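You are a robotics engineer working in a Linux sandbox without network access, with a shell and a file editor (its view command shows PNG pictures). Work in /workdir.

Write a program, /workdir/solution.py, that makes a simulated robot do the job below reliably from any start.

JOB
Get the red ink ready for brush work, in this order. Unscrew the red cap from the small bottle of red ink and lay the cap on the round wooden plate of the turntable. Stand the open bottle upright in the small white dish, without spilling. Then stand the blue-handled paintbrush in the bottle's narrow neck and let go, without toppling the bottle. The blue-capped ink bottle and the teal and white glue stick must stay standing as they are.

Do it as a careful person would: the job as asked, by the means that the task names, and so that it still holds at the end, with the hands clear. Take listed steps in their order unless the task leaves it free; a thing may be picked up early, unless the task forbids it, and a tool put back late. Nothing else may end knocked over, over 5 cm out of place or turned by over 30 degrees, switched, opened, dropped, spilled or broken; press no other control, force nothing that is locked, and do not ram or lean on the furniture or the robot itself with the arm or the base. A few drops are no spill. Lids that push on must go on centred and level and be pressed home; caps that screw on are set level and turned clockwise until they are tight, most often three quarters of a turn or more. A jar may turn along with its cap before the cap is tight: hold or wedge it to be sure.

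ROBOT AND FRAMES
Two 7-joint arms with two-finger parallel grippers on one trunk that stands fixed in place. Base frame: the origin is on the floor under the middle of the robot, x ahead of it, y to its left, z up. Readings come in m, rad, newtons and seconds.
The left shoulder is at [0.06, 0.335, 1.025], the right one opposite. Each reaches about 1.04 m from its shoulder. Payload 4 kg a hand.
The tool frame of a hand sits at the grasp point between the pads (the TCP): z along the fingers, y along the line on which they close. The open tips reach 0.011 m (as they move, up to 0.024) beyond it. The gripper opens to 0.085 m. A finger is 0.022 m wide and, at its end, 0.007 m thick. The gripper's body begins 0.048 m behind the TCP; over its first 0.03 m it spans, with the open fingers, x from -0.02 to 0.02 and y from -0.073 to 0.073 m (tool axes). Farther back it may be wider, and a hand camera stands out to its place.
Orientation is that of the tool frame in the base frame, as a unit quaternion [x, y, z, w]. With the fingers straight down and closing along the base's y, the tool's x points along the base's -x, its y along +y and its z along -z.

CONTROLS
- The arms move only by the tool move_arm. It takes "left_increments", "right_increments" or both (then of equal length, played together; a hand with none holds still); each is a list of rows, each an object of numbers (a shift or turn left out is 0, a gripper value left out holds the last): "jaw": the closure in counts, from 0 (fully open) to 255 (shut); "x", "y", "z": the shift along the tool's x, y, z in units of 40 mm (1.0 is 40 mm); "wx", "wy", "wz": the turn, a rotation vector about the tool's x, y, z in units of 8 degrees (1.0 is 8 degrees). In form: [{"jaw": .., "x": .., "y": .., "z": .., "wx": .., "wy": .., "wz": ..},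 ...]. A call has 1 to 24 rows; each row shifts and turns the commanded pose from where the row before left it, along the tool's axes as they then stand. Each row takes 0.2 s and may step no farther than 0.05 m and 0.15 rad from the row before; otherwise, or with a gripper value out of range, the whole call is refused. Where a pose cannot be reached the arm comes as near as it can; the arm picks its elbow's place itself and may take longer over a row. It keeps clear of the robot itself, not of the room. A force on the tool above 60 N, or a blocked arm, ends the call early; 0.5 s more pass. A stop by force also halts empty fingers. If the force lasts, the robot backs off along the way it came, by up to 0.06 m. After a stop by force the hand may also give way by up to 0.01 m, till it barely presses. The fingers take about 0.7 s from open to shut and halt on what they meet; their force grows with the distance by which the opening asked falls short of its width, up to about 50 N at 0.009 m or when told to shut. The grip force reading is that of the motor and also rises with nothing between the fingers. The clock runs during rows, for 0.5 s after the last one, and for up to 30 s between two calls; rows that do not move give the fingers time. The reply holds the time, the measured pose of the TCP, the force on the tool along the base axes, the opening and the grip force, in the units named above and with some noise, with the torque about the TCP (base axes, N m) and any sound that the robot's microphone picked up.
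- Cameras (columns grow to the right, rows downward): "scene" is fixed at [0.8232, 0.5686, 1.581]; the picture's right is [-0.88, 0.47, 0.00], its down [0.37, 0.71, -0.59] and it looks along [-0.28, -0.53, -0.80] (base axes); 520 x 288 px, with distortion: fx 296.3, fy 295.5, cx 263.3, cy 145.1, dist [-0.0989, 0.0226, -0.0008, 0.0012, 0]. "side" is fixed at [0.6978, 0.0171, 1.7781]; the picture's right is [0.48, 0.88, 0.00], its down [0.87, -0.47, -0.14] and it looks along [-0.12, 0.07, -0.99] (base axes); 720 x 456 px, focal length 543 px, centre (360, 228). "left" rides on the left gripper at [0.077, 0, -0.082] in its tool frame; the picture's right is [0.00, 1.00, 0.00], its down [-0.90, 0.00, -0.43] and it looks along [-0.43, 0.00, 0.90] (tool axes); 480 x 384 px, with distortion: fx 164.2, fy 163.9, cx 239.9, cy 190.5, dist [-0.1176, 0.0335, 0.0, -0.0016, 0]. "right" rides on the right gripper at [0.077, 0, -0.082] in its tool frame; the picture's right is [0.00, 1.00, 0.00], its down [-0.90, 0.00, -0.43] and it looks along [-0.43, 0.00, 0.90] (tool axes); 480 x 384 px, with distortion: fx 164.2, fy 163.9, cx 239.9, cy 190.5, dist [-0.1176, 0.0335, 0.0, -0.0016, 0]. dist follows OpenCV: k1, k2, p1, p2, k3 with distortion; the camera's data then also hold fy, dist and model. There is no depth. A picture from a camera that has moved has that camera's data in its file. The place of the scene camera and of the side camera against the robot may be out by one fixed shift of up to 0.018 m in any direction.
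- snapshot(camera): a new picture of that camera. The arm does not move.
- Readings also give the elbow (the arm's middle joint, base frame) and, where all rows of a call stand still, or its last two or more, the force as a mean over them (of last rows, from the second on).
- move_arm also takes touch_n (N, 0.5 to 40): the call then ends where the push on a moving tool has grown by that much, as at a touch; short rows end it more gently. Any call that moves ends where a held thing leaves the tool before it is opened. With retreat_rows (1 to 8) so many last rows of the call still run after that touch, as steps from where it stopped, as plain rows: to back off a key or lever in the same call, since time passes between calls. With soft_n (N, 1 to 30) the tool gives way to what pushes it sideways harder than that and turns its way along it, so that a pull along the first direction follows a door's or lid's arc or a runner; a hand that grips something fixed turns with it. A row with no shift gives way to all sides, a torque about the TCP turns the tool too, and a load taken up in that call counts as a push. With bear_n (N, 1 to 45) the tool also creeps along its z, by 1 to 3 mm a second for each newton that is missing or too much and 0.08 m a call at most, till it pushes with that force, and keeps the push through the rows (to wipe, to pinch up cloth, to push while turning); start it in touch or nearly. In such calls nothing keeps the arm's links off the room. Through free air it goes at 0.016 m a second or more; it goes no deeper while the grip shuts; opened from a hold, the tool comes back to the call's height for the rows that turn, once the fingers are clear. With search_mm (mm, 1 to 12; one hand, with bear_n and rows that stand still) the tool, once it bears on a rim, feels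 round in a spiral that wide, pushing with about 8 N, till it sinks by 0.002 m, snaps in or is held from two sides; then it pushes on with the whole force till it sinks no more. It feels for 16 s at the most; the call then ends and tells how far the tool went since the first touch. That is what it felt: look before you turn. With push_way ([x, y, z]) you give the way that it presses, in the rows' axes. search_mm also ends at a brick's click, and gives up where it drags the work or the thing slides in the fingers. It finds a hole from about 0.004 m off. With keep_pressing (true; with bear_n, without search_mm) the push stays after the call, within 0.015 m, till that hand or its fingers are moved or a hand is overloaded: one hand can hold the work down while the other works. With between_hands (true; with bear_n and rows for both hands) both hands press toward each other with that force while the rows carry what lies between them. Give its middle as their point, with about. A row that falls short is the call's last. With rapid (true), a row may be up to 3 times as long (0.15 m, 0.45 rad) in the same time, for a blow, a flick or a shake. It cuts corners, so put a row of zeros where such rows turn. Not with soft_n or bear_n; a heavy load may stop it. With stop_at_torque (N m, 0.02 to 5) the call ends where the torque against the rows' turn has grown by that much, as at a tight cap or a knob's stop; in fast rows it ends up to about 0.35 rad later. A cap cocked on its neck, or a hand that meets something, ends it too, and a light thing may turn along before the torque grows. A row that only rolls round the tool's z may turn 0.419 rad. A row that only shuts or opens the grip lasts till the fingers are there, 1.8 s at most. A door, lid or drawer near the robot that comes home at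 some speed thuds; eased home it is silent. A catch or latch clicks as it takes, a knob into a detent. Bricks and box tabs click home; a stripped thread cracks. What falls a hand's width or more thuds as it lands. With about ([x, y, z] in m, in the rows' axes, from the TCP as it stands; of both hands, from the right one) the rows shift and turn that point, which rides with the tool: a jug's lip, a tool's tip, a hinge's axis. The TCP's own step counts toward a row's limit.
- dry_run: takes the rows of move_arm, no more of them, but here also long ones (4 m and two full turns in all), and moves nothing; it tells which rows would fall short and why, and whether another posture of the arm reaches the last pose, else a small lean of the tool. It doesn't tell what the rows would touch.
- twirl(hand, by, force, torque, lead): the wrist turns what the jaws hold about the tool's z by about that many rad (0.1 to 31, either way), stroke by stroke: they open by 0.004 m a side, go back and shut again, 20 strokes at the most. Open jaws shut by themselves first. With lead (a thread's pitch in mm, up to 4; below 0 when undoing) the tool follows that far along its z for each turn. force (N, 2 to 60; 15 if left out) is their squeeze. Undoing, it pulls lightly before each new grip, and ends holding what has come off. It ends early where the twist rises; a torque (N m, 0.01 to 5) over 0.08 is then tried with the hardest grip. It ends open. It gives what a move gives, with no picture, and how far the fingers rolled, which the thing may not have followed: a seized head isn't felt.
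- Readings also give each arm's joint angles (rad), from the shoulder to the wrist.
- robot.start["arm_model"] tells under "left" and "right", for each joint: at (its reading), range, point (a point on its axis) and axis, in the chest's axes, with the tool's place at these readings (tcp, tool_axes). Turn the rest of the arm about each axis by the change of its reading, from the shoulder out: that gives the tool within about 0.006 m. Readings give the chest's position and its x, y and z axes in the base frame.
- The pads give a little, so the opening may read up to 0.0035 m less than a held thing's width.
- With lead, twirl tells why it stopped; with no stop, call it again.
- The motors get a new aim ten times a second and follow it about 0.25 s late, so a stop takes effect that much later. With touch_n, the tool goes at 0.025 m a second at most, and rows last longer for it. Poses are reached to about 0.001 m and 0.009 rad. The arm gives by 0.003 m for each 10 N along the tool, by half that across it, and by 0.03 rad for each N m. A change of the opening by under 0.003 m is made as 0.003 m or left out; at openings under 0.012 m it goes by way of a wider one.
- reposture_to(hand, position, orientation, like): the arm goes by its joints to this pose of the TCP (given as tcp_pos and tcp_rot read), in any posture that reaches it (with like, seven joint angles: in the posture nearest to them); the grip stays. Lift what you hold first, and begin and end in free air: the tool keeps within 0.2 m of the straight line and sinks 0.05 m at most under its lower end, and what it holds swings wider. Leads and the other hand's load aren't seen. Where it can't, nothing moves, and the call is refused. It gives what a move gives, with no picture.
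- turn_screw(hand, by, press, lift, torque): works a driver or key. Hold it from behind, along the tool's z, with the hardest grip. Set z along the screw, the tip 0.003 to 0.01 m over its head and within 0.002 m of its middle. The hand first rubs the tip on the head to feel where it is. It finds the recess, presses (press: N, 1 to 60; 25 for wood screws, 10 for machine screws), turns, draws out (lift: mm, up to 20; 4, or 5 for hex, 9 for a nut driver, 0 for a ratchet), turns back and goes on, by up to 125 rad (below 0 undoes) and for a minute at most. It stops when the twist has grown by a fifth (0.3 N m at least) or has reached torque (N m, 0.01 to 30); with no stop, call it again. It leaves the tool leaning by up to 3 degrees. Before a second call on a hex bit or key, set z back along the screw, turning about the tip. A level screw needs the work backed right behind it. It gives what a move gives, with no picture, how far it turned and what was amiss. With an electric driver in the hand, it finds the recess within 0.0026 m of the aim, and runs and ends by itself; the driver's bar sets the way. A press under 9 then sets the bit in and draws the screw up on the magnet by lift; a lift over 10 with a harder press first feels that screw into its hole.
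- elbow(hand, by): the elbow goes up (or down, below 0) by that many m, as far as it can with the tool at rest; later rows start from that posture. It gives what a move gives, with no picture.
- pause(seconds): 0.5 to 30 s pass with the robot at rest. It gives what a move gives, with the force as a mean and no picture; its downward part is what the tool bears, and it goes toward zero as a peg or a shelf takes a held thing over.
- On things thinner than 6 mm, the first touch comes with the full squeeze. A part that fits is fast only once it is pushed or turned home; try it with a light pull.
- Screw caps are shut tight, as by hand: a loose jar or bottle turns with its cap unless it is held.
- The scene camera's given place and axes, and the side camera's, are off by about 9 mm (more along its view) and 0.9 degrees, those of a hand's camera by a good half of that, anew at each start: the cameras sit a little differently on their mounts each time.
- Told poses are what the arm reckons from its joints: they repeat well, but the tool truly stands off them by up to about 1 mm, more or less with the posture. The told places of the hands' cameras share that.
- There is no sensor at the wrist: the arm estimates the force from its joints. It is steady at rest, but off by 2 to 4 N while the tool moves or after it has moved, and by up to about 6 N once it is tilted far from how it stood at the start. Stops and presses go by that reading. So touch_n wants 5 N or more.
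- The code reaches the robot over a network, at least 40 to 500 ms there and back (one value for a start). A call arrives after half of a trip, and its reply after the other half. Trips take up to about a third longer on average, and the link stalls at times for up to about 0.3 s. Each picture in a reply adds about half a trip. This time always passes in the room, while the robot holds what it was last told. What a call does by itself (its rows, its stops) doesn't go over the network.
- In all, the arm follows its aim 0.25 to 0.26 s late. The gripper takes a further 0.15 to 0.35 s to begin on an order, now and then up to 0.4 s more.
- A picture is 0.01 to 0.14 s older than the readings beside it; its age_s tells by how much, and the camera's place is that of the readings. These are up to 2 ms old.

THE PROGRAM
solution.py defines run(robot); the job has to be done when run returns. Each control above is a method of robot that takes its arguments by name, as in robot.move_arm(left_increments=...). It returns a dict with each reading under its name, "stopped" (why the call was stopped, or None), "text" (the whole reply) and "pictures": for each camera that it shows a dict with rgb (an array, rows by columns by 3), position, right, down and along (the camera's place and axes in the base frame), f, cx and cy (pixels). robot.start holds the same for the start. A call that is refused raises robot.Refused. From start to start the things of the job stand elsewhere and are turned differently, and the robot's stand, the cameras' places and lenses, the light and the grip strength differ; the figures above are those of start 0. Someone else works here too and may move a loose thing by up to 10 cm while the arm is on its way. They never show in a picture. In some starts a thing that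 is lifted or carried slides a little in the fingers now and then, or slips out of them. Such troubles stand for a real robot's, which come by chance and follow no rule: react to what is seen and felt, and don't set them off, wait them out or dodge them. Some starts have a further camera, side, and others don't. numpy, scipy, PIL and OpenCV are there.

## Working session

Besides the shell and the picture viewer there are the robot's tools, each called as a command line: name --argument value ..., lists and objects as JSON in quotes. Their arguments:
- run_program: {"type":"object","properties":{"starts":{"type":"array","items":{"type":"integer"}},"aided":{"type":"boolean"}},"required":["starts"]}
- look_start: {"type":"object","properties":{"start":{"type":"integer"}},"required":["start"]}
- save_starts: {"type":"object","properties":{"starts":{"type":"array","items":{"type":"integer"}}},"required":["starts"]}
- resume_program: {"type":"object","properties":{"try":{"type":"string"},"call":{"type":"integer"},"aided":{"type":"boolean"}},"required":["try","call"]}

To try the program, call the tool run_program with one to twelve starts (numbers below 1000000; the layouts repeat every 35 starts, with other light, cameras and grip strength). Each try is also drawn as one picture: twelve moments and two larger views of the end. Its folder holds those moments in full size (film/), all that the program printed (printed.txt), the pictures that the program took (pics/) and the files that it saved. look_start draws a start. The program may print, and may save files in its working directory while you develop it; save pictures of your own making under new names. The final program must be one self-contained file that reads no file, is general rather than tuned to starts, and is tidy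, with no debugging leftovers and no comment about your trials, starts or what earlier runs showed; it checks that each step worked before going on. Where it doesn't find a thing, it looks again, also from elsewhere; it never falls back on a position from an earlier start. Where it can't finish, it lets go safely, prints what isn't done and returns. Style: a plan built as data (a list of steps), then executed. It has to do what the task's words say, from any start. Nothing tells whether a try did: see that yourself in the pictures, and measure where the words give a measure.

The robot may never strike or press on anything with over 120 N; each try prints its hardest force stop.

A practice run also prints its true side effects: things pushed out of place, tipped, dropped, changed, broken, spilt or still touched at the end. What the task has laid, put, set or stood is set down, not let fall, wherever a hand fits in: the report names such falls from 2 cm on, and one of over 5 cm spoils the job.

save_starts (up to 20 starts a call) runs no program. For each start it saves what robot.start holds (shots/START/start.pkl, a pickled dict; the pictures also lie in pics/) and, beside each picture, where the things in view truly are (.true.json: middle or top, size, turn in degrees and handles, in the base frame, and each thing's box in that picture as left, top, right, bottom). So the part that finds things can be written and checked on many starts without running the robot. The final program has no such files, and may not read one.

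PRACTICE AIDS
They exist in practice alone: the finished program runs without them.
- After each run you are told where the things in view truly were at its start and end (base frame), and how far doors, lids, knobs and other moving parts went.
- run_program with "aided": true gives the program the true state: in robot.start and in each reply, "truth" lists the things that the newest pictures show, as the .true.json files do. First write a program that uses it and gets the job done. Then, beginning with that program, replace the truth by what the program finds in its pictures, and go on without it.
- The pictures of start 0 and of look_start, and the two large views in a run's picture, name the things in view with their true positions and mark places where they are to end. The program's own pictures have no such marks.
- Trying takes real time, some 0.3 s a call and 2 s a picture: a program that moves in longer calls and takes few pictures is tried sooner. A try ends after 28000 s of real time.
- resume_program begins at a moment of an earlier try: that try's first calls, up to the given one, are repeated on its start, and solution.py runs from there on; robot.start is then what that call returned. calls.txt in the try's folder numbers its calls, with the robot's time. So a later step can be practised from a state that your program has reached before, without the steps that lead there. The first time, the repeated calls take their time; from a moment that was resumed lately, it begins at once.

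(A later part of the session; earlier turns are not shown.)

```bash
cd /workdir/dev && cat src/2_vision.py
```

```text
# ------------------------------------------------------------------ pictures

def grid(xs, ys, z):
    return np.stack(np.broadcast_arrays(xs[:, None], ys[None, :], z), -1)


def ticks(reach, step):
    return np.arange(-reach, reach + step / 2, step)


def blur(image, sigma):
    return cv2.GaussianBlur(image, (0, 0), sigma)


def ramp(values, low, high):
    return np.clip((values - low) / (high - low), 0, 1)


# A camera's corrections: a shift in the base frame, its mount's shift and turn in its own axes,
# and its colour cast.
Camera = namedtuple("Camera", "shift mount cast", defaults=(np.zeros(3), np.zeros(6), np.zeros(2)))

CAMERA = np.array([0.077, 0.0, -0.082])     # in the tool frame
WOOD = np.array([0.26, 0.33])               # the logarithms of red over green and green over blue


class View:
    """A picture with its corrected camera."""

    def __init__(self, picture, camera=Camera()):
        self.picture = picture
        self.logs = np.log(np.asarray(picture["rgb"], np.float32) + 8)
        self.clear = np.ones(self.logs.shape[:2], np.float32)   # 0 where a hand is in the way
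        self.lens = np.array([[picture["f"], 0, picture["cx"]],
                              [0, picture.get("fy", picture["f"]), picture["cy"]], [0, 0, 1.0]])
        self.dist = np.array(picture.get("dist", np.zeros(5)), float)
        self.correct(camera)

    def correct(self, camera):
        told = np.column_stack([self.picture[key] for key in ("right", "down", "along")])
        self.eye = self.picture["position"] + camera.shift + told @ camera.mount[:3]
        self.axes = told @ Rotation.from_rotvec(camera.mount[3:]).as_matrix()
        self.cast = camera.cast

    def slant(self, point):
        """How far from straight down a point is seen."""
        return np.degrees(np.arccos(unit(self.eye - point)[..., 2]))

    def project(self, points):
        local = (points - self.eye) @ self.axes
        depth = np.maximum(local[..., 2], 1e-4)
        x, y = local[..., 0] / depth, local[..., 1] / depth
        k1, k2, p1, p2, k3 = self.dist
        r2 = x * x + y * y
        radial = 1 + r2 * (k1 + r2 * (k2 + r2 * k3))
        u = x * radial + 2 * p1 * x * y + p2 * (r2 + 2 * x * x)
        v = y * radial + p1 * (r2 + 2 * y * y) + 2 * p2 * x * y
        return np.clip(np.stack([u, v], -1) * self.lens.diagonal()[:2] + self.lens[:2, 2], -1e4, 1e4)

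    def on_plane(self, pixels, z):
        """The points of a level plane that these pixels show."""
        flat = cv2.undistortPointsIter(pixels.reshape(-1, 1, 2), self.lens, self.dist, None, None,
                                       (cv2.TERM_CRITERIA_COUNT, 20, 0))[:, 0]
        rays = np.c_[flat, np.ones(len(flat))] @ self.axes.T
        return self.eye + rays * (z - self.eye[2]) / rays[:, 2:]

    def sample(self, image, points, blend=cv2.INTER_LINEAR):
        """An image's values where a 2-D array of points shows; 0 outside the picture."""
        pixels = self.project(points).astype(np.float32)
        return cv2.remap(image, pixels[..., 0], pixels[..., 1], blend)

    def shows(self, points):
        return self.sample(self.clear, points) > 0.99

    def cover(self, points):
        """Marks what a convex body hides."""
        rays = points - self.eye
        far = np.linalg.norm(rays, axis=1)
        ahead = points[(rays @ self.axes[:, 2] > 0.2 * far) & (far > 0.045)]
        if len(ahead) > 2:
            cv2.fillConvexPoly(self.clear, cv2.convexHull(self.project(ahead).astype(np.int32)), 0)

    @cached_property
    def wood(self):
        """The logarithms of red, green and blue that the wood has in this picture."""
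        wooden = (self.clear > 0) & (self.logs[..., 0] - self.logs[..., 2] > 0.25)
        return np.median(self.logs[wooden] if wooden.any() else self.logs[0], axis=0)

    @cached_property
    def shades(self):
        """How much each pixel has of each shade that marks a thing. A step of 1 is a clear edge."""
        red, green, blue = cv2.split(blur(self.logs, 0.5))
        warm, yellow = red - green - float(self.cast[0]), green - blue - float(self.cast[1])
        light = (red + green + blue) / 3 - self.wood.mean()
        reddish = ramp(np.minimum(warm, warm - yellow), 0.05, 0.3)
        return {"red": reddish,
                "blue": ramp(-yellow, 0.0, 0.2),
                "teal": ramp(np.minimum(-warm, yellow - warm), 0.05, 0.3),
                "white": ramp(light, -0.6, -0.2) * ramp(abs(warm) + abs(yellow), 0.42, 0.22),
                "straw": blur(yellow - 1.3 * warm, 1.0) / 0.04,
                "ink": (1.2 * reddish - light / 0.4) * ramp(yellow, -0.35, -0.15)}


# ------------------------------------------------------------------ calibration

def table_height(views, low, high):
    """The height of the level plane on which the views agree best."""
    xs, ys = np.arange(0.55, 0.95, 0.004), np.arange(-0.45, 0.45, 0.004)
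    layers = [np.dstack([view.logs[..., 0] - view.logs[..., 2], view.logs.max(axis=2) > 4.6]) for view in views]

    def agreement(z):
        details = []
        for view, layer in zip(views, layers):
            tint, lit = cv2.split(view.sample(layer, grid(xs, ys, z)))
            lit = (cv2.erode(lit, np.ones((3, 3))) > 0.9).astype(np.float32)
            fine, coarse = (blur(tint * lit, s) / (blur(lit, s) + 1e-4) for s in (2, 10))
            detail = ((fine - coarse) * lit).ravel()
            details.append(detail / (np.linalg.norm(detail) + 1e-9))
        return np.linalg.norm(np.sum(details, axis=0))

    return float(max(np.arange(low, high, 0.005), key=agreement))


def best_match(patch, window):
    """How far from a window's middle a patch fits, in cells, and that shift's weight; or None."""
    fit = cv2.matchTemplate(window, patch, cv2.TM_CCOEFF_NORMED).astype(float)
    peak = np.array(np.unravel_index(fit.argmax(), fit.shape))
    if fit.max() < 0.7 or peak.min() == 0 or peak.max() == len(fit) - 1:
        return None
    top = fit[peak[0] - 1:peak[0] + 2, peak[1] - 1:peak[1] + 2]
    twist = (top[0, 0] + top[2, 2] - top[0, 2] - top[2, 0]) / 4
    bend = -np.array([[top[:, 1] @ [1, -2, 1], twist], [twist, top[1] @ [1, -2, 1]]])
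    if np.linalg.eigvalsh(bend)[0] < 0.005:
        return None
    slope = np.array([top[2, 1] - top[0, 1], top[1, 2] - top[1, 0]]) / 2
    return peak - len(fit) // 2 + np.linalg.solve(bend, slope), np.linalg.cholesky(bend / 0.15).T


def grain_matches(views, table, reach, cell=0.0015, half=14):
    """Spots of the table that two views share: their two numbers, two pixels and a weight."""
    x, y, _ = np.mean([view.eye for view in views], axis=0)
    points = grid(x + np.arange(-0.3, 0.4, cell), y + np.arange(-0.4, 0.4, cell), table)
    grains, usable = [], []
    for view in views:
        flat = view.sample(view.logs.mean(axis=2), points, cv2.INTER_CUBIC)
        seen = view.shows(points) & (view.slant(points) < 60)
        grains.append(blur(flat, 1.2) - blur(flat, 5))
        usable.append(cv2.erode(seen.astype(np.uint8), np.ones((2 * half + 9, 2 * half + 9))))
    wide = half + reach
    for a, b in combinations(range(len(views)), 2):
        for i, j in product(*(range(wide, size - wide, half) for size in points.shape[:2])):
            if usable[a][i, j] and usable[b][i, j]:
                match = best_match(grains[a][i - half:i + half + 1, j - half:j + half + 1],
                                   grains[b][i - wide:i + wide + 1, j - wide:j + wide + 1])
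                if match:
                    there = points[i, j] + np.r_[cell * match[0], 0]
                    yield (a, b), (views[a].project(points[i, j]), views[b].project(there)), match[1]


def align(views, camera, table):
    """Adjusts a camera's mount and the table's height till the views agree on the table.
    Gives the number of spots that then agree, the camera and the height."""
    def apply(state):
        for view in views:
            view.correct(camera._replace(mount=state[:6]))

    def misses(state):
        apply(state)
        spots = np.zeros((len(numbers), 2, 3))
        for number in np.unique(numbers):
            spots[numbers == number] = views[number].on_plane(pixels[numbers == number], state[6])
        gaps = np.einsum("nij,nj->ni", weights, spots[:, 0, :2] - spots[:, 1, :2])
        return np.r_[1000 * gaps.ravel(), state[:6] / 0.02]

    best = np.r_[camera.mount, table]
    for reach, tolerance in ((14, 3.0), (5, 1.0), (3, 0.6)):
        apply(best)
        matches = list(grain_matches(views, best[6], reach))
        if not matches:
            return 0, camera, table
        numbers, pixels, weights = map(np.array, zip(*matches))
        best = least_squares(misses, best, loss="cauchy", f_scale=tolerance, x_scale=0.01).x
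    agreeing = abs(misses(best)[:-6]).reshape(-1, 2).max(axis=1) < 1
    return agreeing.sum(), camera._replace(mount=best[:6]), best[6]


def calibrate(views, poses, table):
    """Corrects a hand's views from these poses, and gives the camera and the table's height.
    Of the level planes near that height, the table is the one of which they share the most."""
    shift = np.mean(placed(CAMERA[None], poses) - [view.picture["position"] for view in views], axis=0)
    cast = -np.diff(np.mean([view.wood for view in views], axis=0)) - WOOD
    fits = [align(views, Camera(shift, np.zeros(6), cast), table + lower) for lower in (0, -0.025, -0.05)]
    agreeing, camera, table = max(fits, key=lambda fit: fit[0])
    if agreeing < 120:
        raise Trouble("a hand's pictures do not agree on the table")
    for view in views:
        view.correct(camera)
    return camera, table


# ------------------------------------------------------------------ finding round things

# A part of a round thing that stands out by a shade, and the most slant at which it shows.
Mark = namedtuple("Mark", "shade profile slant", defaults=(56,))
Sighting = namedtuple("Sighting", "score place")

CAP_ON = [(0.016, 0.046), (0.016, 0.059)]
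MARKS = {
    "closed bottle": [Mark("red", CAP_ON)],
    "blue bottle": [Mark("blue", CAP_ON)],
    "cap": [Mark("red", PROFILES["cap"])],
    "glue stick": [Mark("teal", [(0.0125, 0.062), (0.0125, 0.097)])],
    "dish": [Mark("white", PROFILES["dish"])],
    "plate": [Mark("straw", [(0.106, 0.031), (0.106, 0.042)])],
    "open bottle": [Mark("ink", [(0.019, 0.009), (0.019, 0.033)], 48), Mark("ink", [(0.0105, 0.048)], 16)],
}


def outline(view, points, count=48):
    """Points spread round a convex body's outline in a view, and at each a step of one pixel outward."""
    rays = unit(points - view.eye)
    sight = unit(rays.mean(axis=0))
    across = np.linalg.svd(sight[None])[2][1:]
    corners = ConvexHull(rays @ across.T / (rays @ sight)[:, None]).vertices
    loop = np.r_[corners, corners[0]]
    arc = np.r_[0, np.cumsum(np.linalg.norm(np.diff(rays[loop], axis=0), axis=1))]
    rim = np.column_stack([np.interp(np.arange(count) * arc[-1] / count, arc, c) for c in points[loop].T])
    rays = rim - view.eye
    outward = unit(np.cross(np.roll(rim, 1, axis=0) - np.roll(rim, -1, axis=0), rays))
    outward *= -np.sign(outward @ sight)[:, None]
    return rim, outward * np.linalg.norm(rays, axis=1, keepdims=True) / view.lens[0, 0]


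def contrast(view, mark, place, shifts, depths):
    """For each shift from a place, how well a mark stands out there, so many pixels from its outline."""
    rim, outward = outline(view, place + rings(mark.profile, 48))
    shade, rims, scores = view.shades[mark.shade], rim + shifts[:, None], []
    for depth in depths:
        inner, outer = rims - depth * outward, rims + depth * outward
        seen = view.shows(inner) & view.shows(outer)
        steps = np.clip(view.sample(shade, inner) - view.sample(shade, outer), -1, 1)
        scores.append((steps * seen).sum(axis=1) / np.maximum(seen.sum(axis=1), len(rim) / 2))
    return np.mean(scores, axis=0)


def fit_round(view, marks, place):
    """The best place for a round thing near a guess, at the guess's height."""
    marks = [mark for mark in marks if view.slant(place + mark.profile[-1][1] * UP) < mark.slant]
    if not marks:
        return Sighting(0.0, place)
    for reach, step, depths in ((0.018, 0.002, (3,)), (0.0036, 0.0004, (1, 2, 3)), (0, 1, (2, 3))):
        shifts = grid(ticks(reach, step), ticks(reach, step), 0).reshape(-1, 3)
        scores = np.mean([contrast(view, mark, place, shifts, depths) for mark in marks], axis=0)
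        place = place + shifts[(scores - 12 * np.linalg.norm(shifts, axis=1)).argmax()]
    return Sighting(float(scores.max()), place)


def likely_discs(view, mark, middle, reach, count=3, cell=0.004):
    """The points, level with a middle and within reach of it, most like the middle of a mark."""
    radius = max(mark.profile)[0]
    points = middle + grid(ticks(reach + radius, cell), ticks(reach + radius, cell), 0)
    shade = np.where(view.shows(points), view.sample(view.shades[mark.shade], points), np.nan)
    total = np.zeros(shade.shape)
    for way in rings([(1 / cell, 0)], 32)[:, :2]:
        inner, outer = (np.roll(shade, np.round(way * (radius + d)).astype(int), (0, 1)) for d in (-0.007, 0.007))
        total += np.nan_to_num(np.clip(inner - outer, -1, 1)) / 32
    total[(np.linalg.norm(points - middle, axis=2) > reach) | (view.slant(points) > mark.slant)] = 0
    peaks = (total == cv2.dilate(total, np.ones((11, 11)))) & (total > 0.15)
    return points[peaks][np.argsort(-total[peaks])[:count]]


def mark_height(name):
    return np.mean([height for _, height in MARKS[name][0].profile])


def meeting_point(eyes, points):
    """Where most of the lines of sight from these eyes through these points meet."""
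    ways, start = unit(points - eyes), np.median(points, axis=0)

    def misses(point):
        return np.r_[np.cross(ways, point - eyes).ravel(), 0.1 * (point[2] - start[2])]

    return least_squares(misses, start, loss="cauchy", f_scale=0.002, x_scale=0.01).x


# ------------------------------------------------------------------ finding the brush

# A straight blue handle: where it begins, the way toward its other end, how clear that
# beginning is, how white it is before it, and how much of a whole handle follows.
Handle = namedtuple("Handle", "collar way step ferrule length")


def blue_lines(view, middle, plane, reach, cell=0.0015):
    """Thin blue lines on the plane through a middle that two unit vectors span, as (point, way)."""
    flat = grid(ticks(reach, cell), ticks(reach, cell), 0)[..., :2]
    points = middle + flat @ plane
    blue = view.sample(view.shades["blue"], points) * view.shows(points)
    thin = cv2.morphologyEx(blue, cv2.MORPH_TOPHAT, cv2.getStructuringElement(cv2.MORPH_ELLIPSE, (13, 13)))
    count, labels = cv2.connectedComponents((thin > 0.25).astype(np.uint8))
    spots, weights, labels = flat[labels > 0], thin[labels > 0], labels[labels > 0]
    for label in range(1, count):
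        on_line = labels == label
        if on_line.sum() * cell ** 2 < 1e-4:
            continue
        for _ in range(3):
            centre = np.average(spots[on_line], axis=0, weights=weights[on_line])
            spreads, (across, along) = (a.T for a in np.linalg.eigh(np.cov(spots[on_line].T, aweights=weights[on_line])))
            on_line = (abs((spots - centre) @ across) < 0.007) & (abs((spots - centre) @ along) < 0.11)
            if spreads[1] < 0.008 ** 2 or on_line.sum() < 20:
                break
        else:
            yield middle + centre @ plane, along @ plane


def running_mean(values, seen, first, last):
    """At each sample, the mean of those from so many to so many further on; NaN where few are seen."""
    total, count = (np.roll(np.convolve(row, np.ones(last - first), "same"), -(first + last) // 2)
                    for row in (values * seen, seen))
    return total / np.where(count >= 0.7 * min(last - first, 50), count, np.nan)


def find_handles(view, middle, plane, reach):
    """Each blue line on a plane, read both ways as the brush's handle."""
    for point, along in blue_lines(view, middle, plane, reach):
        sideways = np.outer([-0.01, -0.002, 0, 0.002, 0.01], np.cross(along, np.cross(*plane)))
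        for way in (along, -along):
            line = point + np.outer(ticks(0.16, 0.001), way)
            strip = line[:, None] + sideways
            seen = view.shows(strip[:, 1:4]).all(axis=1)
            blue = view.sample(view.shades["blue"], strip[:, 1:4]).mean(axis=1)
            white = view.sample(view.shades["white"], strip) @ [-1 / 2, 1 / 3, 1 / 3, 1 / 3, -1 / 2]
            step, ferrule, length = np.nan_to_num([
                running_mean(blue, seen, 0, 14) - running_mean(blue, seen, -14, 0),
                running_mean(white, seen, -26, -4), running_mean(blue, seen, 0, 130)])
            at = step[:161].argmax()
            yield Handle(line[at], way, step[at], ferrule[at], length[at])


def upright(brush):
    return brush[1, 2] - brush[0, 2] > 0.12


def brush_from(collar, way):
    """The brush's tip and end."""
    return collar + np.outer([-BRUSH_HEAD, BRUSH_LENGTH - BRUSH_HEAD], way)
```

```bash
cd /workdir/dev && cat src/3_arm.py src/4_job.py
```

```text
# ------------------------------------------------------------------ arms

# What a hand holds: its grip width, and its foot (a brush's tip) and outline in the tool frame.
Load = namedtuple("Load", "name width foot points")

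WRIST = np.array([0.0, 0.0, -0.31])
WRIST_RANGE = (0.335, 0.715)    # from the shoulder
FULL_OPENING = 0.085


class Arm:
    """One arm, moved by poses. The two arms share one dict of the newest readings."""

    def __init__(self, robot, readings, name):
        self.robot, self.readings, self.name = robot, readings, name
        self.side = 1 if name == "left" else -1
        model = readings["arm_model"][name]
        chest = np.array(readings["chest axes"]).T
        self.shoulder = readings["chest position"] + chest @ model["point"][1]
        self.heading = np.degrees(model["at"][6]) * model["axis"][6][2]
        self.camera = Camera()
        self.squeezing = False
        self.load = self.lost = None

    def read(self, key):
        return np.array(self.readings[f"{self.name}_{key}"])

    @property
    def place(self):
        return self.read("tcp_pos")

    @property
    def frame(self):
        return Rotation.from_quat(self.read("tcp_rot")).as_matrix()

    @property
    def opening(self):
        return float(self.read("grip_width"))

    @property
    def pose(self):
        x, y, z = self.frame.T
        turn = (bearing(y) + 90 - self.heading + 180) % 360 - 180
        return np.r_[self.place, self.heading + turn, np.degrees(np.arctan2(x[2], -z[2]))]

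    def outline(self, opening=None):
        """The hand and its load in the tool frame."""
        points = hand_points(self.opening if opening is None else opening)
        return points if self.load is None else np.r_[points, self.load.points]

    def located(self, points):
        """Points of the tool in the base frame."""
        return self.place + points @ self.frame.T

    def rows(self, poses):
        place, frame, rows = self.place, self.frame, []
        for pose in poses:
            shift = frame.T @ (pose[:3] - place) / 0.04
            turn = Rotation.from_matrix(frame.T @ axes(pose)).as_rotvec(degrees=True) / 8
            rows.append(dict(zip(("x", "y", "z", "wx", "wy", "wz"), np.r_[shift, turn].tolist())))
            place, frame = pose[:3], axes(pose)
        return rows

    def spans(self, poses):
        """Whether the arm's length suits all these poses."""
        lengths = np.linalg.norm(placed(WRIST[None], poses) - self.shoulder, axis=1)
        return WRIST_RANGE[0] <= lengths.min() and lengths.max() <= WRIST_RANGE[1]

    def can_follow(self, path):
        rows = self.rows(between([self.pose, *path], 0.2, 35))
        try:
            reply = self.robot.dry_run(**{f"{self.name}_increments": rows})
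        except self.robot.Refused:
            return False
        return "every row is in reach" in reply["text"]

    def play(self, rows, **options):
        """Runs rows and tells whether they were stopped."""
        reply = self.robot.move_arm(**{f"{self.name}_increments": rows}, **options)
        self.readings.update(reply)
        return bool(reply["stopped"])

    def check_load(self):
        if self.load is not None and self.opening < 0.6 * self.load.width:
            self.lost, self.load = self.load, None
            raise Trouble(f"the {self.lost.name} slipped out of the {self.name} hand")

    def move(self, *path, step=0.03, touch=None):
        """Follows a path. With touch (N) it stops at a contact, and tells whether it did."""
        poses = between([self.pose, *path], step, 7)
        options = {"touch_n": touch} if touch else {}
        for first in range(0, len(poses), 24):
            part = poses[first:first + 24]
            stopped = self.play(self.rows(part), **options)
            self.heading = part[len(part) // 2, 3]
            self.check_load()
            if stopped and touch:
                return True
            if stopped or np.linalg.norm(self.place - part[-1, :3]) > 0.012:
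                raise Trouble(f"the {self.name} hand did not get where it was sent")
        return False

    def settle(self, pose):
        """Goes to a pose nearby, to within a millimetre."""
        if np.linalg.norm(self.place - pose[:3]) > 0.001:
            self.move(pose, step=0.01)

    def nudge(self, rise, turn=0):
        """Lifts and turns a hand that points straight down, from the pose that it was last told.
        Unlike move, this takes no notice of how far a fixed thing in its grip deflects it."""
        count = int(np.ceil(max(abs(rise) / 0.002, abs(turn) / 7.5)))
        stopped = self.play([{"z": -rise / count / 0.04, "wz": -turn / count / 8}] * count)
        self.heading += turn
        if stopped:
            raise Trouble(f"the {self.name} hand was stopped")

    def open(self, opening):
        self.load, self.squeezing = None, False
        if abs(self.opening - opening) > 0.002:
            self.play([{"jaw": round(255 * (1 - opening / FULL_OPENING))}])

    def shut(self):
        """Shuts the fingers and tells the width of what they hold."""
        self.squeezing = True
        self.play([{"jaw": 255}])
        return self.opening

    def hold(self, name, foot, points):
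        """Notes what the fingers hold, by its foot and outline in the base frame."""
        self.load = Load(name, self.opening, (foot - self.place) @ self.frame,
                         (points - self.place) @ self.frame)

    def feel_toward(self, pose, sure):
        """Moves toward a pose till the hand touches, and tells how far short of it that was.
        A touch more than `sure` short counts only if it comes twice."""
        way, last = unit(self.place - pose[:3]), None
        for _ in range(6):
            if not self.move(pose, step=0.003, touch=5):
                return 0.0
            short = float((self.place - pose[:3]) @ way)
            if short < sure or (last is not None and last - short < 0.002):
                break
            last = short
            self.move(shifted(pose, (short + 0.004) * way))
        return short


# ------------------------------------------------------------------ the room and ways through it

# One way to do something: its cost, the poses that it needs and the least gap that it leaves.
Option = namedtuple("Option", "cost poses gap")

ROOMY = 0.018           # a gap that is wide enough
TIGHT = 0.003           # the least gap that will do

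# Poses of the left hand, with heights above the table; the right hand's are mirrored.
PARKED = (0.45, 0.42, 0.27, 0, 20)
LOOKOUTS = [(0.60, 0.16, 0.19, -180, 0), (0.64, 0.14, 0.17, -90, 0), (0.66, 0.06, 0.16, -35, 45),
            (0.66, 0.15, 0.18, 0, 20), (0.70, 0.27, 0.17, 25, 35)]
FURTHER_LOOKOUTS = [(0.57, 0.05, 0.24, -30, 20), (0.60, 0.36, 0.24, 20, 15), (0.73, 0.2, 0.24, 0, 35)]

SMALL = ("closed bottle", "open bottle", "blue bottle", "cap", "glue stick")
# What a thing may come to stand on, the highest first: within what radius, and how high.
IN_DISH = ("dish", 0.03, DISH_FLOOR)
BASES = {"cap": [("open bottle", 0.012, 0.05), ("plate", 0.1, PLATE_TOP), IN_DISH], "open bottle": [IN_DISH]}


class Job:
    """What is known of the room, and how the hands look and move in it."""

    def __init__(self, robot):
        self.robot = robot
        readings = dict(robot.start)
        self.left, self.right = Arm(robot, readings, "left"), Arm(robot, readings, "right")
        self.table = table_height([View(readings["pictures"][name])
                                   for name in ("left", "right", "scene")], 0.6, 0.92)
        self.things = {}        # places by name; for the brush, its tip and its end
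        self.ground = []        # points known to lie over the table
        self.brush_rest = None  # the pose in which the brush was taken
        self.checked = False

    def other(self, arm):
        return self.right if arm is self.left else self.left

    def held(self, name):
        return any(arm.load and arm.load.name == name for arm in (self.left, self.right))

    def station(self, arm, pose):
        return np.array(pose) * [1, arm.side, 1, arm.side, 1] + [0, 0, self.table, 0, 0]

    # -- room

    def gap(self, points, skip=()):
        """The least distance from these points to the things that stand or lie about."""
        posts = []
        for name, place in self.things.items():
            if name in skip or self.held(name):
                continue
            if name == "brush" and upright(place):
                posts.append((*self.things["open bottle"][:2], 0.06, place[0, 2] + BRUSH_LENGTH))
            elif name == "brush":
                posts += [(x, y, 0.008, z + 0.006) for x, y, z in np.linspace(*place, 14)]
            else:
                posts += [(*place[:2], max(r0, r1), place[2] + h1)
                          for (r0, _), (r1, h1) in zip(PROFILES[name], PROFILES[name][1:])]
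        least = 0.05
        for x, y, radius, top in posts:
            near = points[points[:, 2] < top + least]
            if len(near):
                out, above = np.hypot(near[:, 0] - x, near[:, 1] - y) - radius, near[:, 2] - top
                corner = (out > 0) & (above > 0)
                least = min(least, np.where(corner, np.hypot(out, above), np.maximum(out, above)).min())
        return float(least)

    def room(self, arm, poses):
        """The least gap that a hand and its load leave to the things, the table and the other hand."""
        other = self.other(arm)
        points = placed(arm.outline(), poses)
        to_hand = cKDTree(placed(other.outline(), other.pose)).query(points, distance_upper_bound=0.06)[0]
        return min(self.gap(points), points[:, 2].min() - self.table, to_hand.min() - 0.005)

    def choose(self, arm, options, what):
        """The poses of the roomiest option within reach; among roomy ones, of the cheapest."""
        fit = sorted((o for o in options if o.gap > TIGHT),
                     key=lambda o: o.cost - 200 * min(o.gap, ROOMY))
        for option in fit[:40]:
            if arm.can_follow(option.poses):
                return option.poses
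        raise Trouble(f"the {arm.name} hand has no room or no reach {what}")

    def travel(self, arm, goal):
        """Goes to a pose round or over whatever is in the way. A load stays low and goes slowly."""
        start = arm.pose
        ends = min(self.room(arm, start), self.room(arm, goal))
        across = np.cross(unit(goal[:3] - start[:3] + [1e-6, 0, 0]), UP)
        routes = [[goal]]
        for lift, swerve in product((0, 0.02, 0.05, 0.1, 0.15), (0, 0.04, -0.04, 0.08, -0.08, 0.14, -0.14)):
            top = max(start[2], goal[2]) + lift
            a, b = shifted(start, (top - start[2]) * UP), shifted(goal, (top - goal[2]) * UP)
            routes.append([a, shifted((a + b) / 2, swerve * across), b, goal])

        def cost(route):
            corners = np.array([start, *route])[:, :3]
            length = np.linalg.norm(np.diff(corners, axis=0), axis=1).sum()
            return length + (5 * corners[:, 2].max() if arm.load else 0)

        routes.sort(key=cost)
        for margin in (ROOMY, ROOMY / 2, TIGHT):
            for route in routes:
                poses = between([start, *route], 0.012, 6)
                if self.room(arm, poses) >= min(margin, ends - 0.002) and arm.can_follow(route):
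                    arm.move(*route, step=0.015 if arm.load else 0.03)
                    arm.settle(goal)
                    return
        raise Trouble(f"the {arm.name} hand finds no free way")

    def park(self, arm):
        goal = self.station(arm, PARKED)
        if np.linalg.norm(arm.place - goal[:3]) > 0.02:
            self.travel(arm, goal)

    def rise(self, arm):
        """Lifts an empty hand straight up till it is above the things."""
        height = self.table + 0.15 - arm.place[2]
        if height > 0:
            arm.move(shifted(arm.pose, height * UP))

    # -- finding things in a picture

    def base(self, name, place):
        """The name of what a thing stands on at a place (None for the table), and its height."""
        for base, radius, height in BASES.get(name, ()):
            if apart(place, self.things[base]) < radius:
                return base, self.things[base][2] + height
        return None, self.table

    def fallen(self, arm, load):
        """Where a load that left a hand is likely to be."""
        if load.name == "brush":
            return arm.located(load.points[[0, -1]]) * [1, 1, 0] + (self.table + BRUSH_RADIUS) * UP
        place = arm.located(load.foot)
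        return np.r_[place[:2], self.base(load.name, place)[1]]

    def vacant(self, name, place):
        """Whether no other small thing is known to stand at a place."""
        others = set(SMALL) & set(self.things) - {name, self.base(name, place)[0]}
        return name not in SMALL or all(self.held(o) or apart(place, self.things[o]) > 0.03 for o in others)

    def grounded(self, name, view, point):
        """Where a round thing stands if its mark lies on the line of sight through a point."""
        height, ray = mark_height(name), point - view.eye
        for level in [self.things[base][2] + top for base, _, top in BASES.get(name, ())] + [self.table]:
            place = view.eye + ray * (level + height - view.eye[2]) / ray[2] - height * UP
            if abs(self.base(name, place)[1] - level) < 1e-4:
                break
        return place

    def find_round(self, name, view, middle, reach):
        marks = MARKS[name]
        if name in self.things:
            near = fit_round(view, marks, self.things[name])
            if near.score > 0.5 and self.vacant(name, near.place):
                return np.r_[near.place[:2], self.base(name, near.place)[1]]
        points = likely_discs(view, marks[0], np.r_[middle[:2], self.table + mark_height(name)], reach)
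        found = [fit_round(view, marks, self.grounded(name, view, point)) for point in points]
        found = [s for s in found if s.score > 0.65 and self.vacant(name, s.place)]
        return max(found, key=lambda s: s.score).place if found else None

    def find_lying(self, view, middle, reach):
        """The brush on the table. Its ferrule tells its ends apart, unless it lies as before."""
        last = self.things.get("brush", np.inf)
        middle = np.r_[middle[:2], self.table + BRUSH_RADIUS]
        for handle in find_handles(view, middle, np.eye(3)[:2], reach + BRUSH_LENGTH / 2):
            brush = brush_from(handle.collar, handle.way)
            known = handle.ferrule > 0.45 or abs(brush - last).max() < 0.012
            if known and min(handle.step, handle.length) > 0.6 and view.slant(handle.collar) < 55:
                return brush
        return None

    def find_standing(self, view):
        """The brush where it rises from the open bottle's neck."""
        neck = self.things["open bottle"] + NECK_TOP * UP
        plane = np.array([unit(np.cross(neck - view.eye, UP)), UP])
        for handle in find_handles(view, neck + 0.05 * UP, plane, 0.08):
            rises = handle.way[2] > 0.75 and min(handle.step, handle.length) > 0.3
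            near = off_line(neck, handle.collar, handle.way) < 0.013 and abs(handle.collar[2] - neck[2]) < 0.03
            if rises and near and view.slant(neck) > 20:
                return brush_from(neck, handle.way)
        return None

    def find_held(self, view, arm):
        """The brush in a hand. Where the handle's beginning does not show, it is taken to be as before."""
        tip, end = arm.located(arm.load.points[[0, -1]])
        way = unit(end - tip)
        collar = tip + BRUSH_HEAD * way
        for handle in find_handles(view, collar + 0.03 * way, arm.frame.T[::2], 0.1):
            if handle.way @ way > 0.85 and off_line(arm.place, handle.collar, handle.way) < 0.03:
                slide = (handle.collar - collar) @ handle.way
                clear = handle.step > 0.4 and abs(slide) < 0.035
                return brush_from(handle.collar - (0 if clear else slide) * handle.way, handle.way)
        return None

    def find(self, name, view, reach=0.16):
        """A thing's place in a picture, within reach of where it was if that is known; or None."""
        middle, reach = (self.middle(name), reach) if name in self.things else (view.eye, 0.45)
        if name != "brush":
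            return self.find_round(name, view, middle, reach)
        standing = self.find_standing(view) if "open bottle" in self.things else None
        return self.find_lying(view, middle, reach) if standing is None else standing

    # -- looking

    def look(self, arm):
        view = View(self.robot.snapshot(camera=arm.name)["pictures"][arm.name], arm.camera)
        for hand in (self.left, self.right):
            for part in hand_parts(round(1000 * hand.opening)):
                view.cover(hand.located(part))
            if hand.load and hand.load.name != "brush":
                view.cover(hand.located(hand.load.points))
        return view

    def face(self, arm, target, heading, slant, distance):
        """Points a hand's camera at a target from about that heading, slant from the vertical and distance."""
        options = []
        for turn, tip, back in product(range(-60, 61, 15), (-20, -10, 0, 10), (0, 0.04, 0.08)):
            way = axes([0, 0, 0, heading + turn, slant + tip])[:, 2]
            pose = pose_with(CAMERA, target - (distance + back) * way, heading + turn, slant + tip + 10)
            if arm.spans(pose):
                cost = abs(turn) / 60 + abs(tip) / 40 + back * 6
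                options.append(Option(cost, [pose], self.room(arm, pose) - 0.012))
        self.travel(arm, self.choose(arm, options, "to look")[0])

    def watch(self, arm, *sight):
        self.face(arm, *sight)
        return self.look(arm)

    def toward(self, arm, place):
        return bearing(place - arm.shoulder)

    def middle(self, name):
        return np.atleast_2d(self.things[name]).mean(axis=0)

    def note(self, name, view, slack=0.0, reach=0.16):
        """Tells whether a picture shows a thing, and keeps its place if it is off by more than the slack."""
        found = self.find(name, view, reach)
        if found is not None and abs(found - self.things.get(name, np.inf)).max() > slack:
            self.things[name] = found
        return found is not None

    def refresh(self, view):
        """Keeps up with things that have been moved."""
        for name in list(self.things):
            if not self.held(name):
                self.note(name, view, slack=0.018)

    def stays(self, name, arm, within):
        """Looks from where the hand is. True if the thing is still within that much of its place."""
        before, view = self.things[name], self.look(arm)
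        self.refresh(view)
        return self.note(name, view) and abs(self.things[name] - before).max() < within

    def search_views(self, name, arm):
        """One hand's pictures of a thing's last place and then of the whole table."""
        if name in self.things:
            with suppress(Trouble):
                place = self.middle(name)
                yield self.watch(arm, place, self.toward(arm, place), 10, 0.27)
        for lookout in FURTHER_LOOKOUTS + LOOKOUTS[::-1]:
            pose = self.station(arm, lookout)
            if self.room(arm, pose) > ROOMY:
                with suppress(Trouble):
                    self.travel(arm, pose)
                    yield self.look(arm)

    def seek(self, name, arm):
        """Looks for a thing till it is found, with this hand and then the other, if they are free."""
        for seeker in (arm, self.other(arm)):
            if seeker.load:
                continue
            self.rise(seeker)
            if not self.other(seeker).load:
                self.rise(self.other(seeker))
                self.park(self.other(seeker))
            for view in self.search_views(name, seeker):
                self.refresh(view)
                if self.note(name, view, reach=0.3):
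                    if seeker is not arm:
                        self.park(seeker)
                    return
        raise Trouble(f"the {name} is nowhere to be seen")
```

```bash
cd /workdir/dev && cat src/5_steps.py
```

```text
# ------------------------------------------------------------------ taking and setting down

# How a thing is gripped: the tool's z that comes to the thing's axis, the height there, the
# opening on the way in, the widths that a good grip reads, and the leans, the best one first.
Grip = namedtuple("Grip", "depth height opening widths leans")

BY_CAP = Grip(0.0185, 0.052, 0.052, (0.028, 0.035), (25, 15, 35, 45))
BY_BODY = Grip(0.0175, 0.02, 0.06, (0.037, 0.044), (20, 10, 28, 36, 44))
BY_NECK = Grip(0.0185, 0.05, 0.046, (0.021, 0.031), (20, 10, 30, 40))
FROM_SIDE = Grip(0.011, 0.021, 0.064, (0.037, 0.044), (66,))
LOOSE_CAP = Grip(0.0185, 0.007, 0.044, (0.01, 0.035), (10, 0, 20, 30, 40))
BY_HANDLE = Grip(0.0185, 0.0, 0.026, (0.005, 0.013), (35, 25, 45, 15, 5))

STANDOFF = 0.075
STROKE = 60
PITCH = 0.003
BRUSH_GRIP = 0.115      # from the tip
BRUSH_LEAN = 4          # away from the hand, so that it comes to rest on the far side


def grip_pose(grip, place, heading, lean):
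    return pose_with(grip.depth * UP, place + grip.height * UP, heading, lean)


def grip_option(job, arm, name, grip, pose, cost=0.0):
    poses = [backed(pose, STANDOFF), pose]
    if not arm.spans(poses):
        return Option(cost, poses, -1)
    swept = placed(arm.outline(grip.opening), np.linspace(*poses, 4))
    base = job.base(name, job.middle(name))[0] if name == "cap" else None
    return Option(cost, poses, job.gap(swept, skip=[name, base]))


def from_above(job, arm, name, grip, goal):
    """Grips from above, best those whose lean also lets the hand reach a goal."""
    place = job.things[name]
    for (rank, lean), turn in product(enumerate(grip.leans), range(-60, 61, 10)):
        pose = grip_pose(grip, place, job.toward(arm, place) + turn, lean)
        later = grip_pose(grip, goal, job.toward(arm, goal), lean - 4)
        cost = 0.2 * rank + abs(turn) / 120 + (0 if arm.spans(later) else 5)
        yield grip_option(job, arm, name, grip, pose, cost)


def close_in(job, arm, name, grip, options, aim):
    """Brings the open fingers near a thing, looking on the way, and gives the pose to grip it.
    aim gives that pose for the thing's newest place and a chosen pose."""
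    def as_planned(within):
        return job.stays(name, arm, within) and grip_option(job, arm, name, grip, aim(pose)).gap > 0

    for _ in range(5):
        hover, pose = job.choose(arm, options(), f"to take the {name}")
        job.travel(arm, hover)
        arm.open(grip.opening)
        if as_planned(0.012):
            touched = arm.move(backed(aim(pose), 0.035), step=0.01, touch=10)
            if not touched and as_planned(0.006):
                return aim(pose)
            arm.move(hover)
        job.seek(name, arm)
    raise Trouble(f"the {name} does not stay where it is seen")


def squeeze(arm, name, grip):
    """Shuts the fingers; if they don't hold the thing, they open and draw back."""
    if not grip.widths[0] < arm.shut() < grip.widths[1]:
        arm.open(grip.opening)
        arm.move(backed(arm.pose, STANDOFF))
        raise Trouble(f"the {arm.name} hand missed the {name}")


def take(job, arm, name, grip, options):
    """Grips a round thing where it stands."""
    pose = close_in(job, arm, name, grip, options,
                    lambda chosen: grip_pose(grip, job.things[name], *chosen[3:]))
    arm.settle(backed(pose, 0.035))
    if arm.feel_toward(pose, 0.003) > 0.005:
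        arm.move(backed(pose, STANDOFF))
        raise Trouble(f"the {arm.name} hand met something on its way to the {name}")
    squeeze(arm, name, grip)
    foot, closing = job.things[name], arm.frame[:, 1]
    foot = foot - closing * ((foot - arm.place) @ closing)
    job.things[name] = foot
    arm.hold(name, foot, foot + rings(PROFILES[name]))


def lift(arm, height):
    arm.move(shifted(arm.pose, height * UP), step=0.008)


def pick_up(job, arm, name, grips, goal, height):
    """Lifts a round thing by the first of the grips for which there is room."""
    def has_room(grip):
        return any(option.gap > TIGHT for option in from_above(job, arm, name, grip, goal))

    grip = next(filter(has_room, grips), grips[0])
    take(job, arm, name, grip, lambda: from_above(job, arm, name, grip, goal))
    lift(arm, height)


def set_down(job, arm, places, base, rise, slack):
    """Carries the load to the best of the places, sets it down, opens by the slack and checks it.
    places() gives (cost, place) pairs on the thing named base, or on the table if that is None."""
    load, lean, opening = arm.load, arm.pose[4], arm.load.width + slack

    def option(pose, cost=0.0):
        poses = [shifted(pose, rise * UP), pose]
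        gap = job.gap(placed(arm.outline(opening), poses), skip=[base]) if arm.spans(poses) else -1
        return Option(cost + abs(pose[3] - arm.pose[3]) / 120, poses, gap)

    for _ in range(5):
        options = [option(pose_with(load.foot, place, job.toward(arm, place) + turn, lean), cost)
                   for (cost, place), turn in product(places(), range(-70, 71, 10))]
        hover, pose = job.choose(arm, options, f"to set the {load.name} down")
        planned = job.things.get(base)
        job.travel(arm, hover)
        view = job.look(arm)
        job.refresh(view)
        if base and not job.note(base, view):
            job.seek(base, arm)
            continue
        shift = job.things[base] - planned if base else np.zeros(3)
        pose = shifted(pose, shift)
        if np.linalg.norm(shift) < 0.012 and option(pose).gap > 0:
            break
    else:
        raise Trouble(f"the place for the {load.name} does not stay as it is seen")
    arm.settle(shifted(pose, rise * UP))
    above = arm.feel_toward(shifted(pose, -0.008 * UP), 0.012) - 0.008
    if not -0.008 < above < 0.015:
        arm.move(shifted(pose, rise * UP), step=0.008)
        raise Trouble(f"the {load.name} did not come to rest where it should")
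    job.things[load.name] = pose[:3] + axes(pose) @ load.foot
    arm.open(opening)
    lift(arm, STANDOFF)
    if not job.stays(load.name, arm, 0.008):
        job.seek(load.name, arm)


# ------------------------------------------------------------------ the steps

def locate(job, views):
    """Finds the things in all the pictures together. The height at which their lines of sight
    meet refines the table's."""
    heights = []
    for name in ("closed bottle", "blue bottle", "dish", "glue stick", "plate"):
        seen = [(view.eye, place) for view in views if (place := job.find(name, view)) is not None]
        if seen:
            eyes, places = map(np.array, zip(*seen))
            job.things[name] = meeting_point(eyes, places + mark_height(name) * UP) - mark_height(name) * UP
            if len(seen) > 3 and name not in ("glue stick", "plate"):
                heights.append(job.things[name][2])
    if heights:
        job.table += np.clip(np.median(heights) - job.table, -0.005, 0.005)
    for place in job.things.values():
        place[2] = job.table
    brushes = [(view.slant(brush[0]), brush) for view in views if (brush := job.find("brush", view)) is not None]
    if brushes:
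        job.things["brush"] = min(brushes, key=lambda pair: pair[0])[1]


def survey(job):
    """Calibrates both hand cameras and finds the things."""
    job.things.clear()
    job.travel(job.left, job.station(job.left, (*PARKED[:3], *LOOKOUTS[0][3:])))
    views = []
    for arm in (job.right, job.left):
        own, poses = [], []
        for lookout in LOOKOUTS:
            job.travel(arm, job.station(arm, lookout))
            own.append(job.look(arm))
            poses.append(arm.pose)
        job.park(arm)
        arm.camera, job.table = calibrate(own, poses, job.table)
        views += own
    locate(job, views)
    for name in ("closed bottle", "dish", "plate", "brush", "blue bottle", "glue stick"):
        if name not in job.things:
            with suppress(Trouble) if name in ("blue bottle", "glue stick") else nullcontext():
                job.seek(name, job.left)
    for name, place in job.things.items():
        job.ground += [*(place if name == "brush" else place + rings([(min(PROFILES[name][0][0], 0.07), 0)], 8))]


def surveyed(job):
    return bool(job.ground)


def turning_pose(place, heading):
    return grip_pose(BY_CAP, place, heading, 0)


def holds(job, place, spare=0.008):
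    """The right hand's holds on a bottle at this place that leave the left hand room to turn the cap."""
    left, name = job.left, "closed bottle"
    if not left.spans([turning_pose(place + spare * unit(place - left.shoulder), 0)]):
        return
    for heading in range(0, 101, 10):
        pose = grip_pose(FROM_SIDE, place, heading, FROM_SIDE.leans[0])
        option = grip_option(job, job.right, name, FROM_SIDE, pose, abs(heading - 45) / 100)
        if option.gap > TIGHT:
            turning = [turning_pose(place, heading + turn) for turn in (-STROKE / 2, 0, STROKE / 2)]
            gap = job.gap(placed(hand_points(BY_CAP.opening), turning), skip=[name])
            yield option._replace(gap=min(option.gap, gap))


def free_spots(job, name):
    """Places on the table where a small thing keeps clear of the others."""
    hull = ConvexHull(np.array(job.ground)[:, :2])
    low, high = hull.min_bound, hull.max_bound
    for x, y in product(np.arange(low[0], high[0], 0.012), np.arange(low[1], high[1], 0.012)):
        place = np.array([x, y, job.table])
        if (hull.equations @ [x, y, 1]).max() < -0.01 and job.gap(place[None], skip=[name]) > 0.04:
            yield place


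def work_spot(job):
    """The best place for the bottle while it is opened."""
    here = job.things["closed bottle"]
    rated = [(option.cost + 2 * apart(place, here) - 200 * min(option.gap, ROOMY), place)
             for place in free_spots(job, "closed bottle")
             for option in holds(job, place, spare=0.014) if option.gap > 2 * TIGHT]
    if not rated:
        raise Trouble("there is no place where both hands reach the bottle")
    return min(rated, key=lambda pair: pair[0])[1]


def bring_bottle(job):
    """Stands the closed bottle where both hands can work on it."""
    job.park(job.right)
    if not job.left.load:
        pick_up(job, job.left, "closed bottle", [BY_CAP], work_spot(job), 0.015)
    set_down(job, job.left, lambda: [(0, work_spot(job))], None, 0.015, 0.02)


def bottle_at_hand(job):
    if bottle_open(job) or job.right.load:
        return True
    return not job.left.load and any(o.gap > TIGHT for o in holds(job, job.things["closed bottle"]))


def cap_is_loose(job):
    """Pulls a little on the cap. If it still holds, the other hand comes along."""
    before = job.right.place[2]
    for pulls in (1, 2):
        job.left.nudge(0.005)
        job.right.check_load()
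        if job.right.place[2] - before > 0.002:
            job.left.nudge(-0.005 * pulls)
            return False
    return True


def unscrew_cap(job):
    """The right hand holds the bottle while the left turns the cap off, stroke by stroke."""
    left, right, name = job.left, job.right, "closed bottle"
    if not right.load:
        job.park(left)
        take(job, right, name, FROM_SIDE, lambda: holds(job, job.things[name]))
    heading = right.pose[3] - STROKE / 2
    job.travel(left, shifted(turning_pose(job.things[name], heading), 0.09 * UP))
    left.open(BY_CAP.opening)
    pose = turning_pose(job.things[name], heading)
    left.move(shifted(pose, 0.025 * UP))
    if left.feel_toward(pose, 0.003) > 0.005:
        raise Trouble("the left hand met something on its way to the cap")
    for stroke in range(20):
        squeeze(left, "cap", BY_CAP)
        climb = PITCH * STROKE / 360 if stroke < 8 else 0
        left.nudge(climb, STROKE)
        if cap_is_loose(job):
            break
        left.open(0.041)
        # Having let go, the hand rests over the cap's axis.
        pose = np.r_[left.place[:2], pose[2] + climb, pose[3:]]
        left.nudge(0, -STROKE)
        left.settle(pose)
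    else:
        raise Trouble("the cap does not come off")
    cap = left.place - (BY_CAP.depth + BY_CAP.height - CAP_SEAT) * UP
    left.hold("cap", cap, cap + rings(PROFILES["cap"]))
    job.things["cap"], job.things["open bottle"] = cap, job.things.pop(name)
    right.load = right.load._replace(name="open bottle")
    lift(left, 0.025)


def bottle_open(job):
    return "open bottle" in job.things


def release_bottle(job):
    right = job.right
    right.open(FROM_SIDE.opening)
    right.move(backed(right.pose, STANDOFF))
    job.park(right)


def bottle_released(job):
    return job.right.load is None or job.right.load.name == "brush"


def lay_cap(job):
    def places():
        offsets = np.r_[[np.zeros(3)], rings([(0.03, 0), (0.055, 0)], 6)]
        return [(20 * np.linalg.norm(o), job.things["plate"] + PLATE_TOP * UP + o) for o in offsets]

    job.park(job.right)
    if not job.left.load:
        pick_up(job, job.left, "cap", [LOOSE_CAP], places()[0][1], 0.03)
    set_down(job, job.left, places, "plate", 0.02, 0.02)


def cap_on_plate(job):
    if job.left.load:
        return not job.held("cap")
    return apart(job.things["cap"], job.things["plate"]) < 0.09


def stand_bottle(job):
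    job.park(job.right)
    if not job.left.load:
        pick_up(job, job.left, "open bottle", [BY_BODY, BY_NECK], job.things["dish"], 0.02)
    set_down(job, job.left, lambda: [(0, job.things["dish"] + DISH_FLOOR * UP)], "dish", 0.034, 0.007)


def bottle_in_dish(job):
    return not job.held("open bottle") and apart(job.things["open bottle"], job.things["dish"]) < 0.011


def hold_brush(arm, brush):
    arm.hold("brush", brush[0], np.linspace(*brush, 20))


def take_brush(job):
    """Grips the lying brush by its handle, with its tip on the camera's side."""
    right = job.right

    def aim(chosen):
        tip, end = job.things["brush"]
        heading = chosen[3] + (bearing(tip - end) - chosen[3] + 180) % 360 - 180
        return grip_pose(BY_HANDLE, tip + BRUSH_GRIP * unit(end - tip), heading, chosen[4])

    def options():
        return [grip_option(job, right, "brush", BY_HANDLE, aim([0, 0, 0, about, lean]), 0.2 * rank)
                for (rank, lean), about in product(enumerate(BY_HANDLE.leans), (-30, 30))]

    pose = close_in(job, right, "brush", BY_HANDLE, options, aim)
    right.move(shifted(pose, 0.018 * UP), step=0.01)
    if right.feel_toward(shifted(pose, -0.007 * UP), 0.015) > 0.016:
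        right.move(backed(pose, STANDOFF))
        raise Trouble("the right hand met something on its way to the brush")
    lift(right, 0.0012)
    squeeze(right, "brush", BY_HANDLE)
    hold_brush(right, job.things["brush"])
    job.brush_rest = right.pose
    lift(right, 0.03)


def dip_pose(job, heading, depth):
    """The pose that has the held brush on a line through the neck, its tip that deep inside."""
    load = job.right.load
    way = unit(load.foot - load.points[-1])
    lean = BRUSH_LEAN - np.degrees(np.arctan2(way[0], way[2]))
    return pose_with(load.foot - depth * way, job.things["open bottle"] + NECK_TOP * UP, heading, lean)


def see_held_brush(job):
    """The left hand looks at the brush in the right, from elsewhere too if need be.
    Gives the brush and the picture."""
    left, right = job.left, job.right
    view = job.look(left)
    for turn, slant in ((115, 50), (65, 50), (90, 30), (None, None)):
        brush = job.find_held(view, right)
        if brush is not None:
            return brush, view
        if turn:
            view = job.watch(left, right.located(right.load.points[5]), right.pose[3] + turn, slant, 0.24)
    raise Trouble("the brush in the right hand cannot be made out")


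def aim_brush(job):
    """Brings the held brush upright over the neck, till both hands see it and the bottle as planned."""
    left, right, name = job.left, job.right, "open bottle"

    def options():
        for heading in range(-210, -79, 10):
            poses = [dip_pose(job, heading, depth) for depth in (-0.025, 0.05)]
            if right.spans(poses):
                swept = placed(hand_points(0.04), [*poses, backed(poses[1], STANDOFF)])
                yield Option(abs(heading + 150) / 100, poses, job.gap(swept))

    hover = job.choose(right, options(), "to bring the brush to the bottle")[0]
    heading, planned = hover[3], job.things[name]
    job.travel(right, hover)
    job.face(left, planned + (NECK_TOP + 0.03) * UP, heading + 90, 40, 0.24)
    for _ in range(4):
        brush, view = see_held_brush(job)
        hold_brush(right, brush)
        seen = job.note(name, view, slack=0.018) or job.note(name, job.look(right), slack=0.018)
        if not seen or job.things[name] is not planned:
            raise Trouble("the open bottle is not seen where it was")
        hover = dip_pose(job, heading, -0.025)
        if np.linalg.norm(hover[:3] - right.place) < 0.004 and abs(hover[4] - right.pose[4]) < 3:
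            right.settle(hover)
            return hover
        job.travel(right, hover)
    raise Trouble("the brush does not keep still in the fingers")


def stand_brush(job):
    left, right = job.left, job.right
    job.park(left)
    if right.load:
        job.park(right)
        job.seek("open bottle", left)
        job.note("dish", job.look(left))
        if not bottle_in_dish(job):
            return
        job.park(left)
    else:
        take_brush(job)
    hover = aim_brush(job)
    neck = job.things["open bottle"] + NECK_TOP * UP
    short = right.feel_toward(dip_pose(job, hover[3], 0.062), 0.02)
    brush = job.find_held(job.look(left), right)
    if short > 0.028 or (brush is not None and off_line(neck, brush[0], unit(brush[1] - brush[0])) > 0.011):
        right.move(hover, step=0.006)
        raise Trouble("the brush did not go into the neck")
    job.things["brush"] = right.located(right.load.points[[0, -1]])
    right.open(0.016)
    right.open(0.036)
    right.move(backed(right.pose, STANDOFF + 0.01), step=0.012)
    job.note("brush", job.look(left))


def brush_in_bottle(job):
    return not job.held("brush") and upright(job.things["brush"])


def withdraw(job):
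    """Looks at each result once more, and parks both hands."""
    left = job.left
    job.park(job.right)
    for names, target in ((("brush", "dish"), job.things["open bottle"] + 0.08 * UP),
                          (("cap", "plate"), job.things["cap"])):
        view = job.watch(left, target, job.toward(left, target), 40, 0.28)
        for name in names:
            if not job.note(name, view, slack=0.018):
                job.seek(name, left)
    job.park(left)
    job.checked = all(step.done(job) for step in PLAN[:-1])


# ------------------------------------------------------------------ the plan

Step = namedtuple("Step", "what do done tries")

PLAN = [
    Step("find the things", survey, surveyed, 2),
    Step("stand the red ink where both hands reach it", bring_bottle, bottle_at_hand, 6),
    Step("unscrew the red cap", unscrew_cap, bottle_open, 5),
    Step("let go of the open bottle", release_bottle, bottle_released, 2),
    Step("lay the cap on the turntable's plate", lay_cap, cap_on_plate, 6),
    Step("stand the open bottle in the dish", stand_bottle, bottle_in_dish, 6),
    Step("stand the brush in the bottle's neck", stand_brush, brush_in_bottle, 7),
    Step("draw the hands back and check the work", withdraw, lambda job: job.checked, 3),
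]


def regroup(job):
    """After trouble, brings the empty hands up out of the way and looks for what they lost."""
    lost = []
    for arm in (job.left, job.right):
        if arm.lost:
            job.things[arm.lost.name] = job.fallen(arm, arm.lost)
            lost.append((arm.lost.name, arm))
            arm.lost = None
        if not arm.load:
            if arm.squeezing:
                arm.open(max(arm.opening + 0.015, 0.05))
            job.rise(arm)
    for name, arm in lost:
        job.seek(name, arm)


def let_go(job, arm):
    """Puts down what a hand still holds, and parks it."""
    if arm is job.right and not bottle_released(job):
        release_bottle(job)
    elif arm.load and arm.load.name == "brush":
        job.travel(arm, shifted(job.brush_rest, 0.03 * UP))
        arm.feel_toward(job.brush_rest, 0.01)
        arm.open(BY_HANDLE.opening)
        job.rise(arm)
    elif arm.load:
        spots = sorted(free_spots(job, arm.load.name), key=lambda place: apart(place, arm.place))
        set_down(job, arm, lambda: [(apart(p, arm.place), p) for p in spots[:60:4]], None, 0.02, 0.015)
    job.park(arm)


def attempt(job, what, action, *arguments):
    """Runs an action and tells whether it went through."""
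    try:
        action(job, *arguments)
    except (Trouble, job.robot.Refused) as trouble:
        print(f"While trying to {what}: {trouble}.")
        return False
    return True


def run(robot):
    job = Job(robot)
    tries = {step: step.tries for step in PLAN}
    while step := next((step for step in PLAN if not step.done(job)), None):
        if not tries[step]:
            for arm in (job.left, job.right):
                attempt(job, f"free the {arm.name} hand", let_go, arm)
            print("Not done: " + "; ".join(later.what for later in PLAN[PLAN.index(step):]) + ".")
            return
        tries[step] -= 1
        if not attempt(job, step.what, step.do):
            attempt(job, "regroup", regroup)
    print("The job is done.")
```

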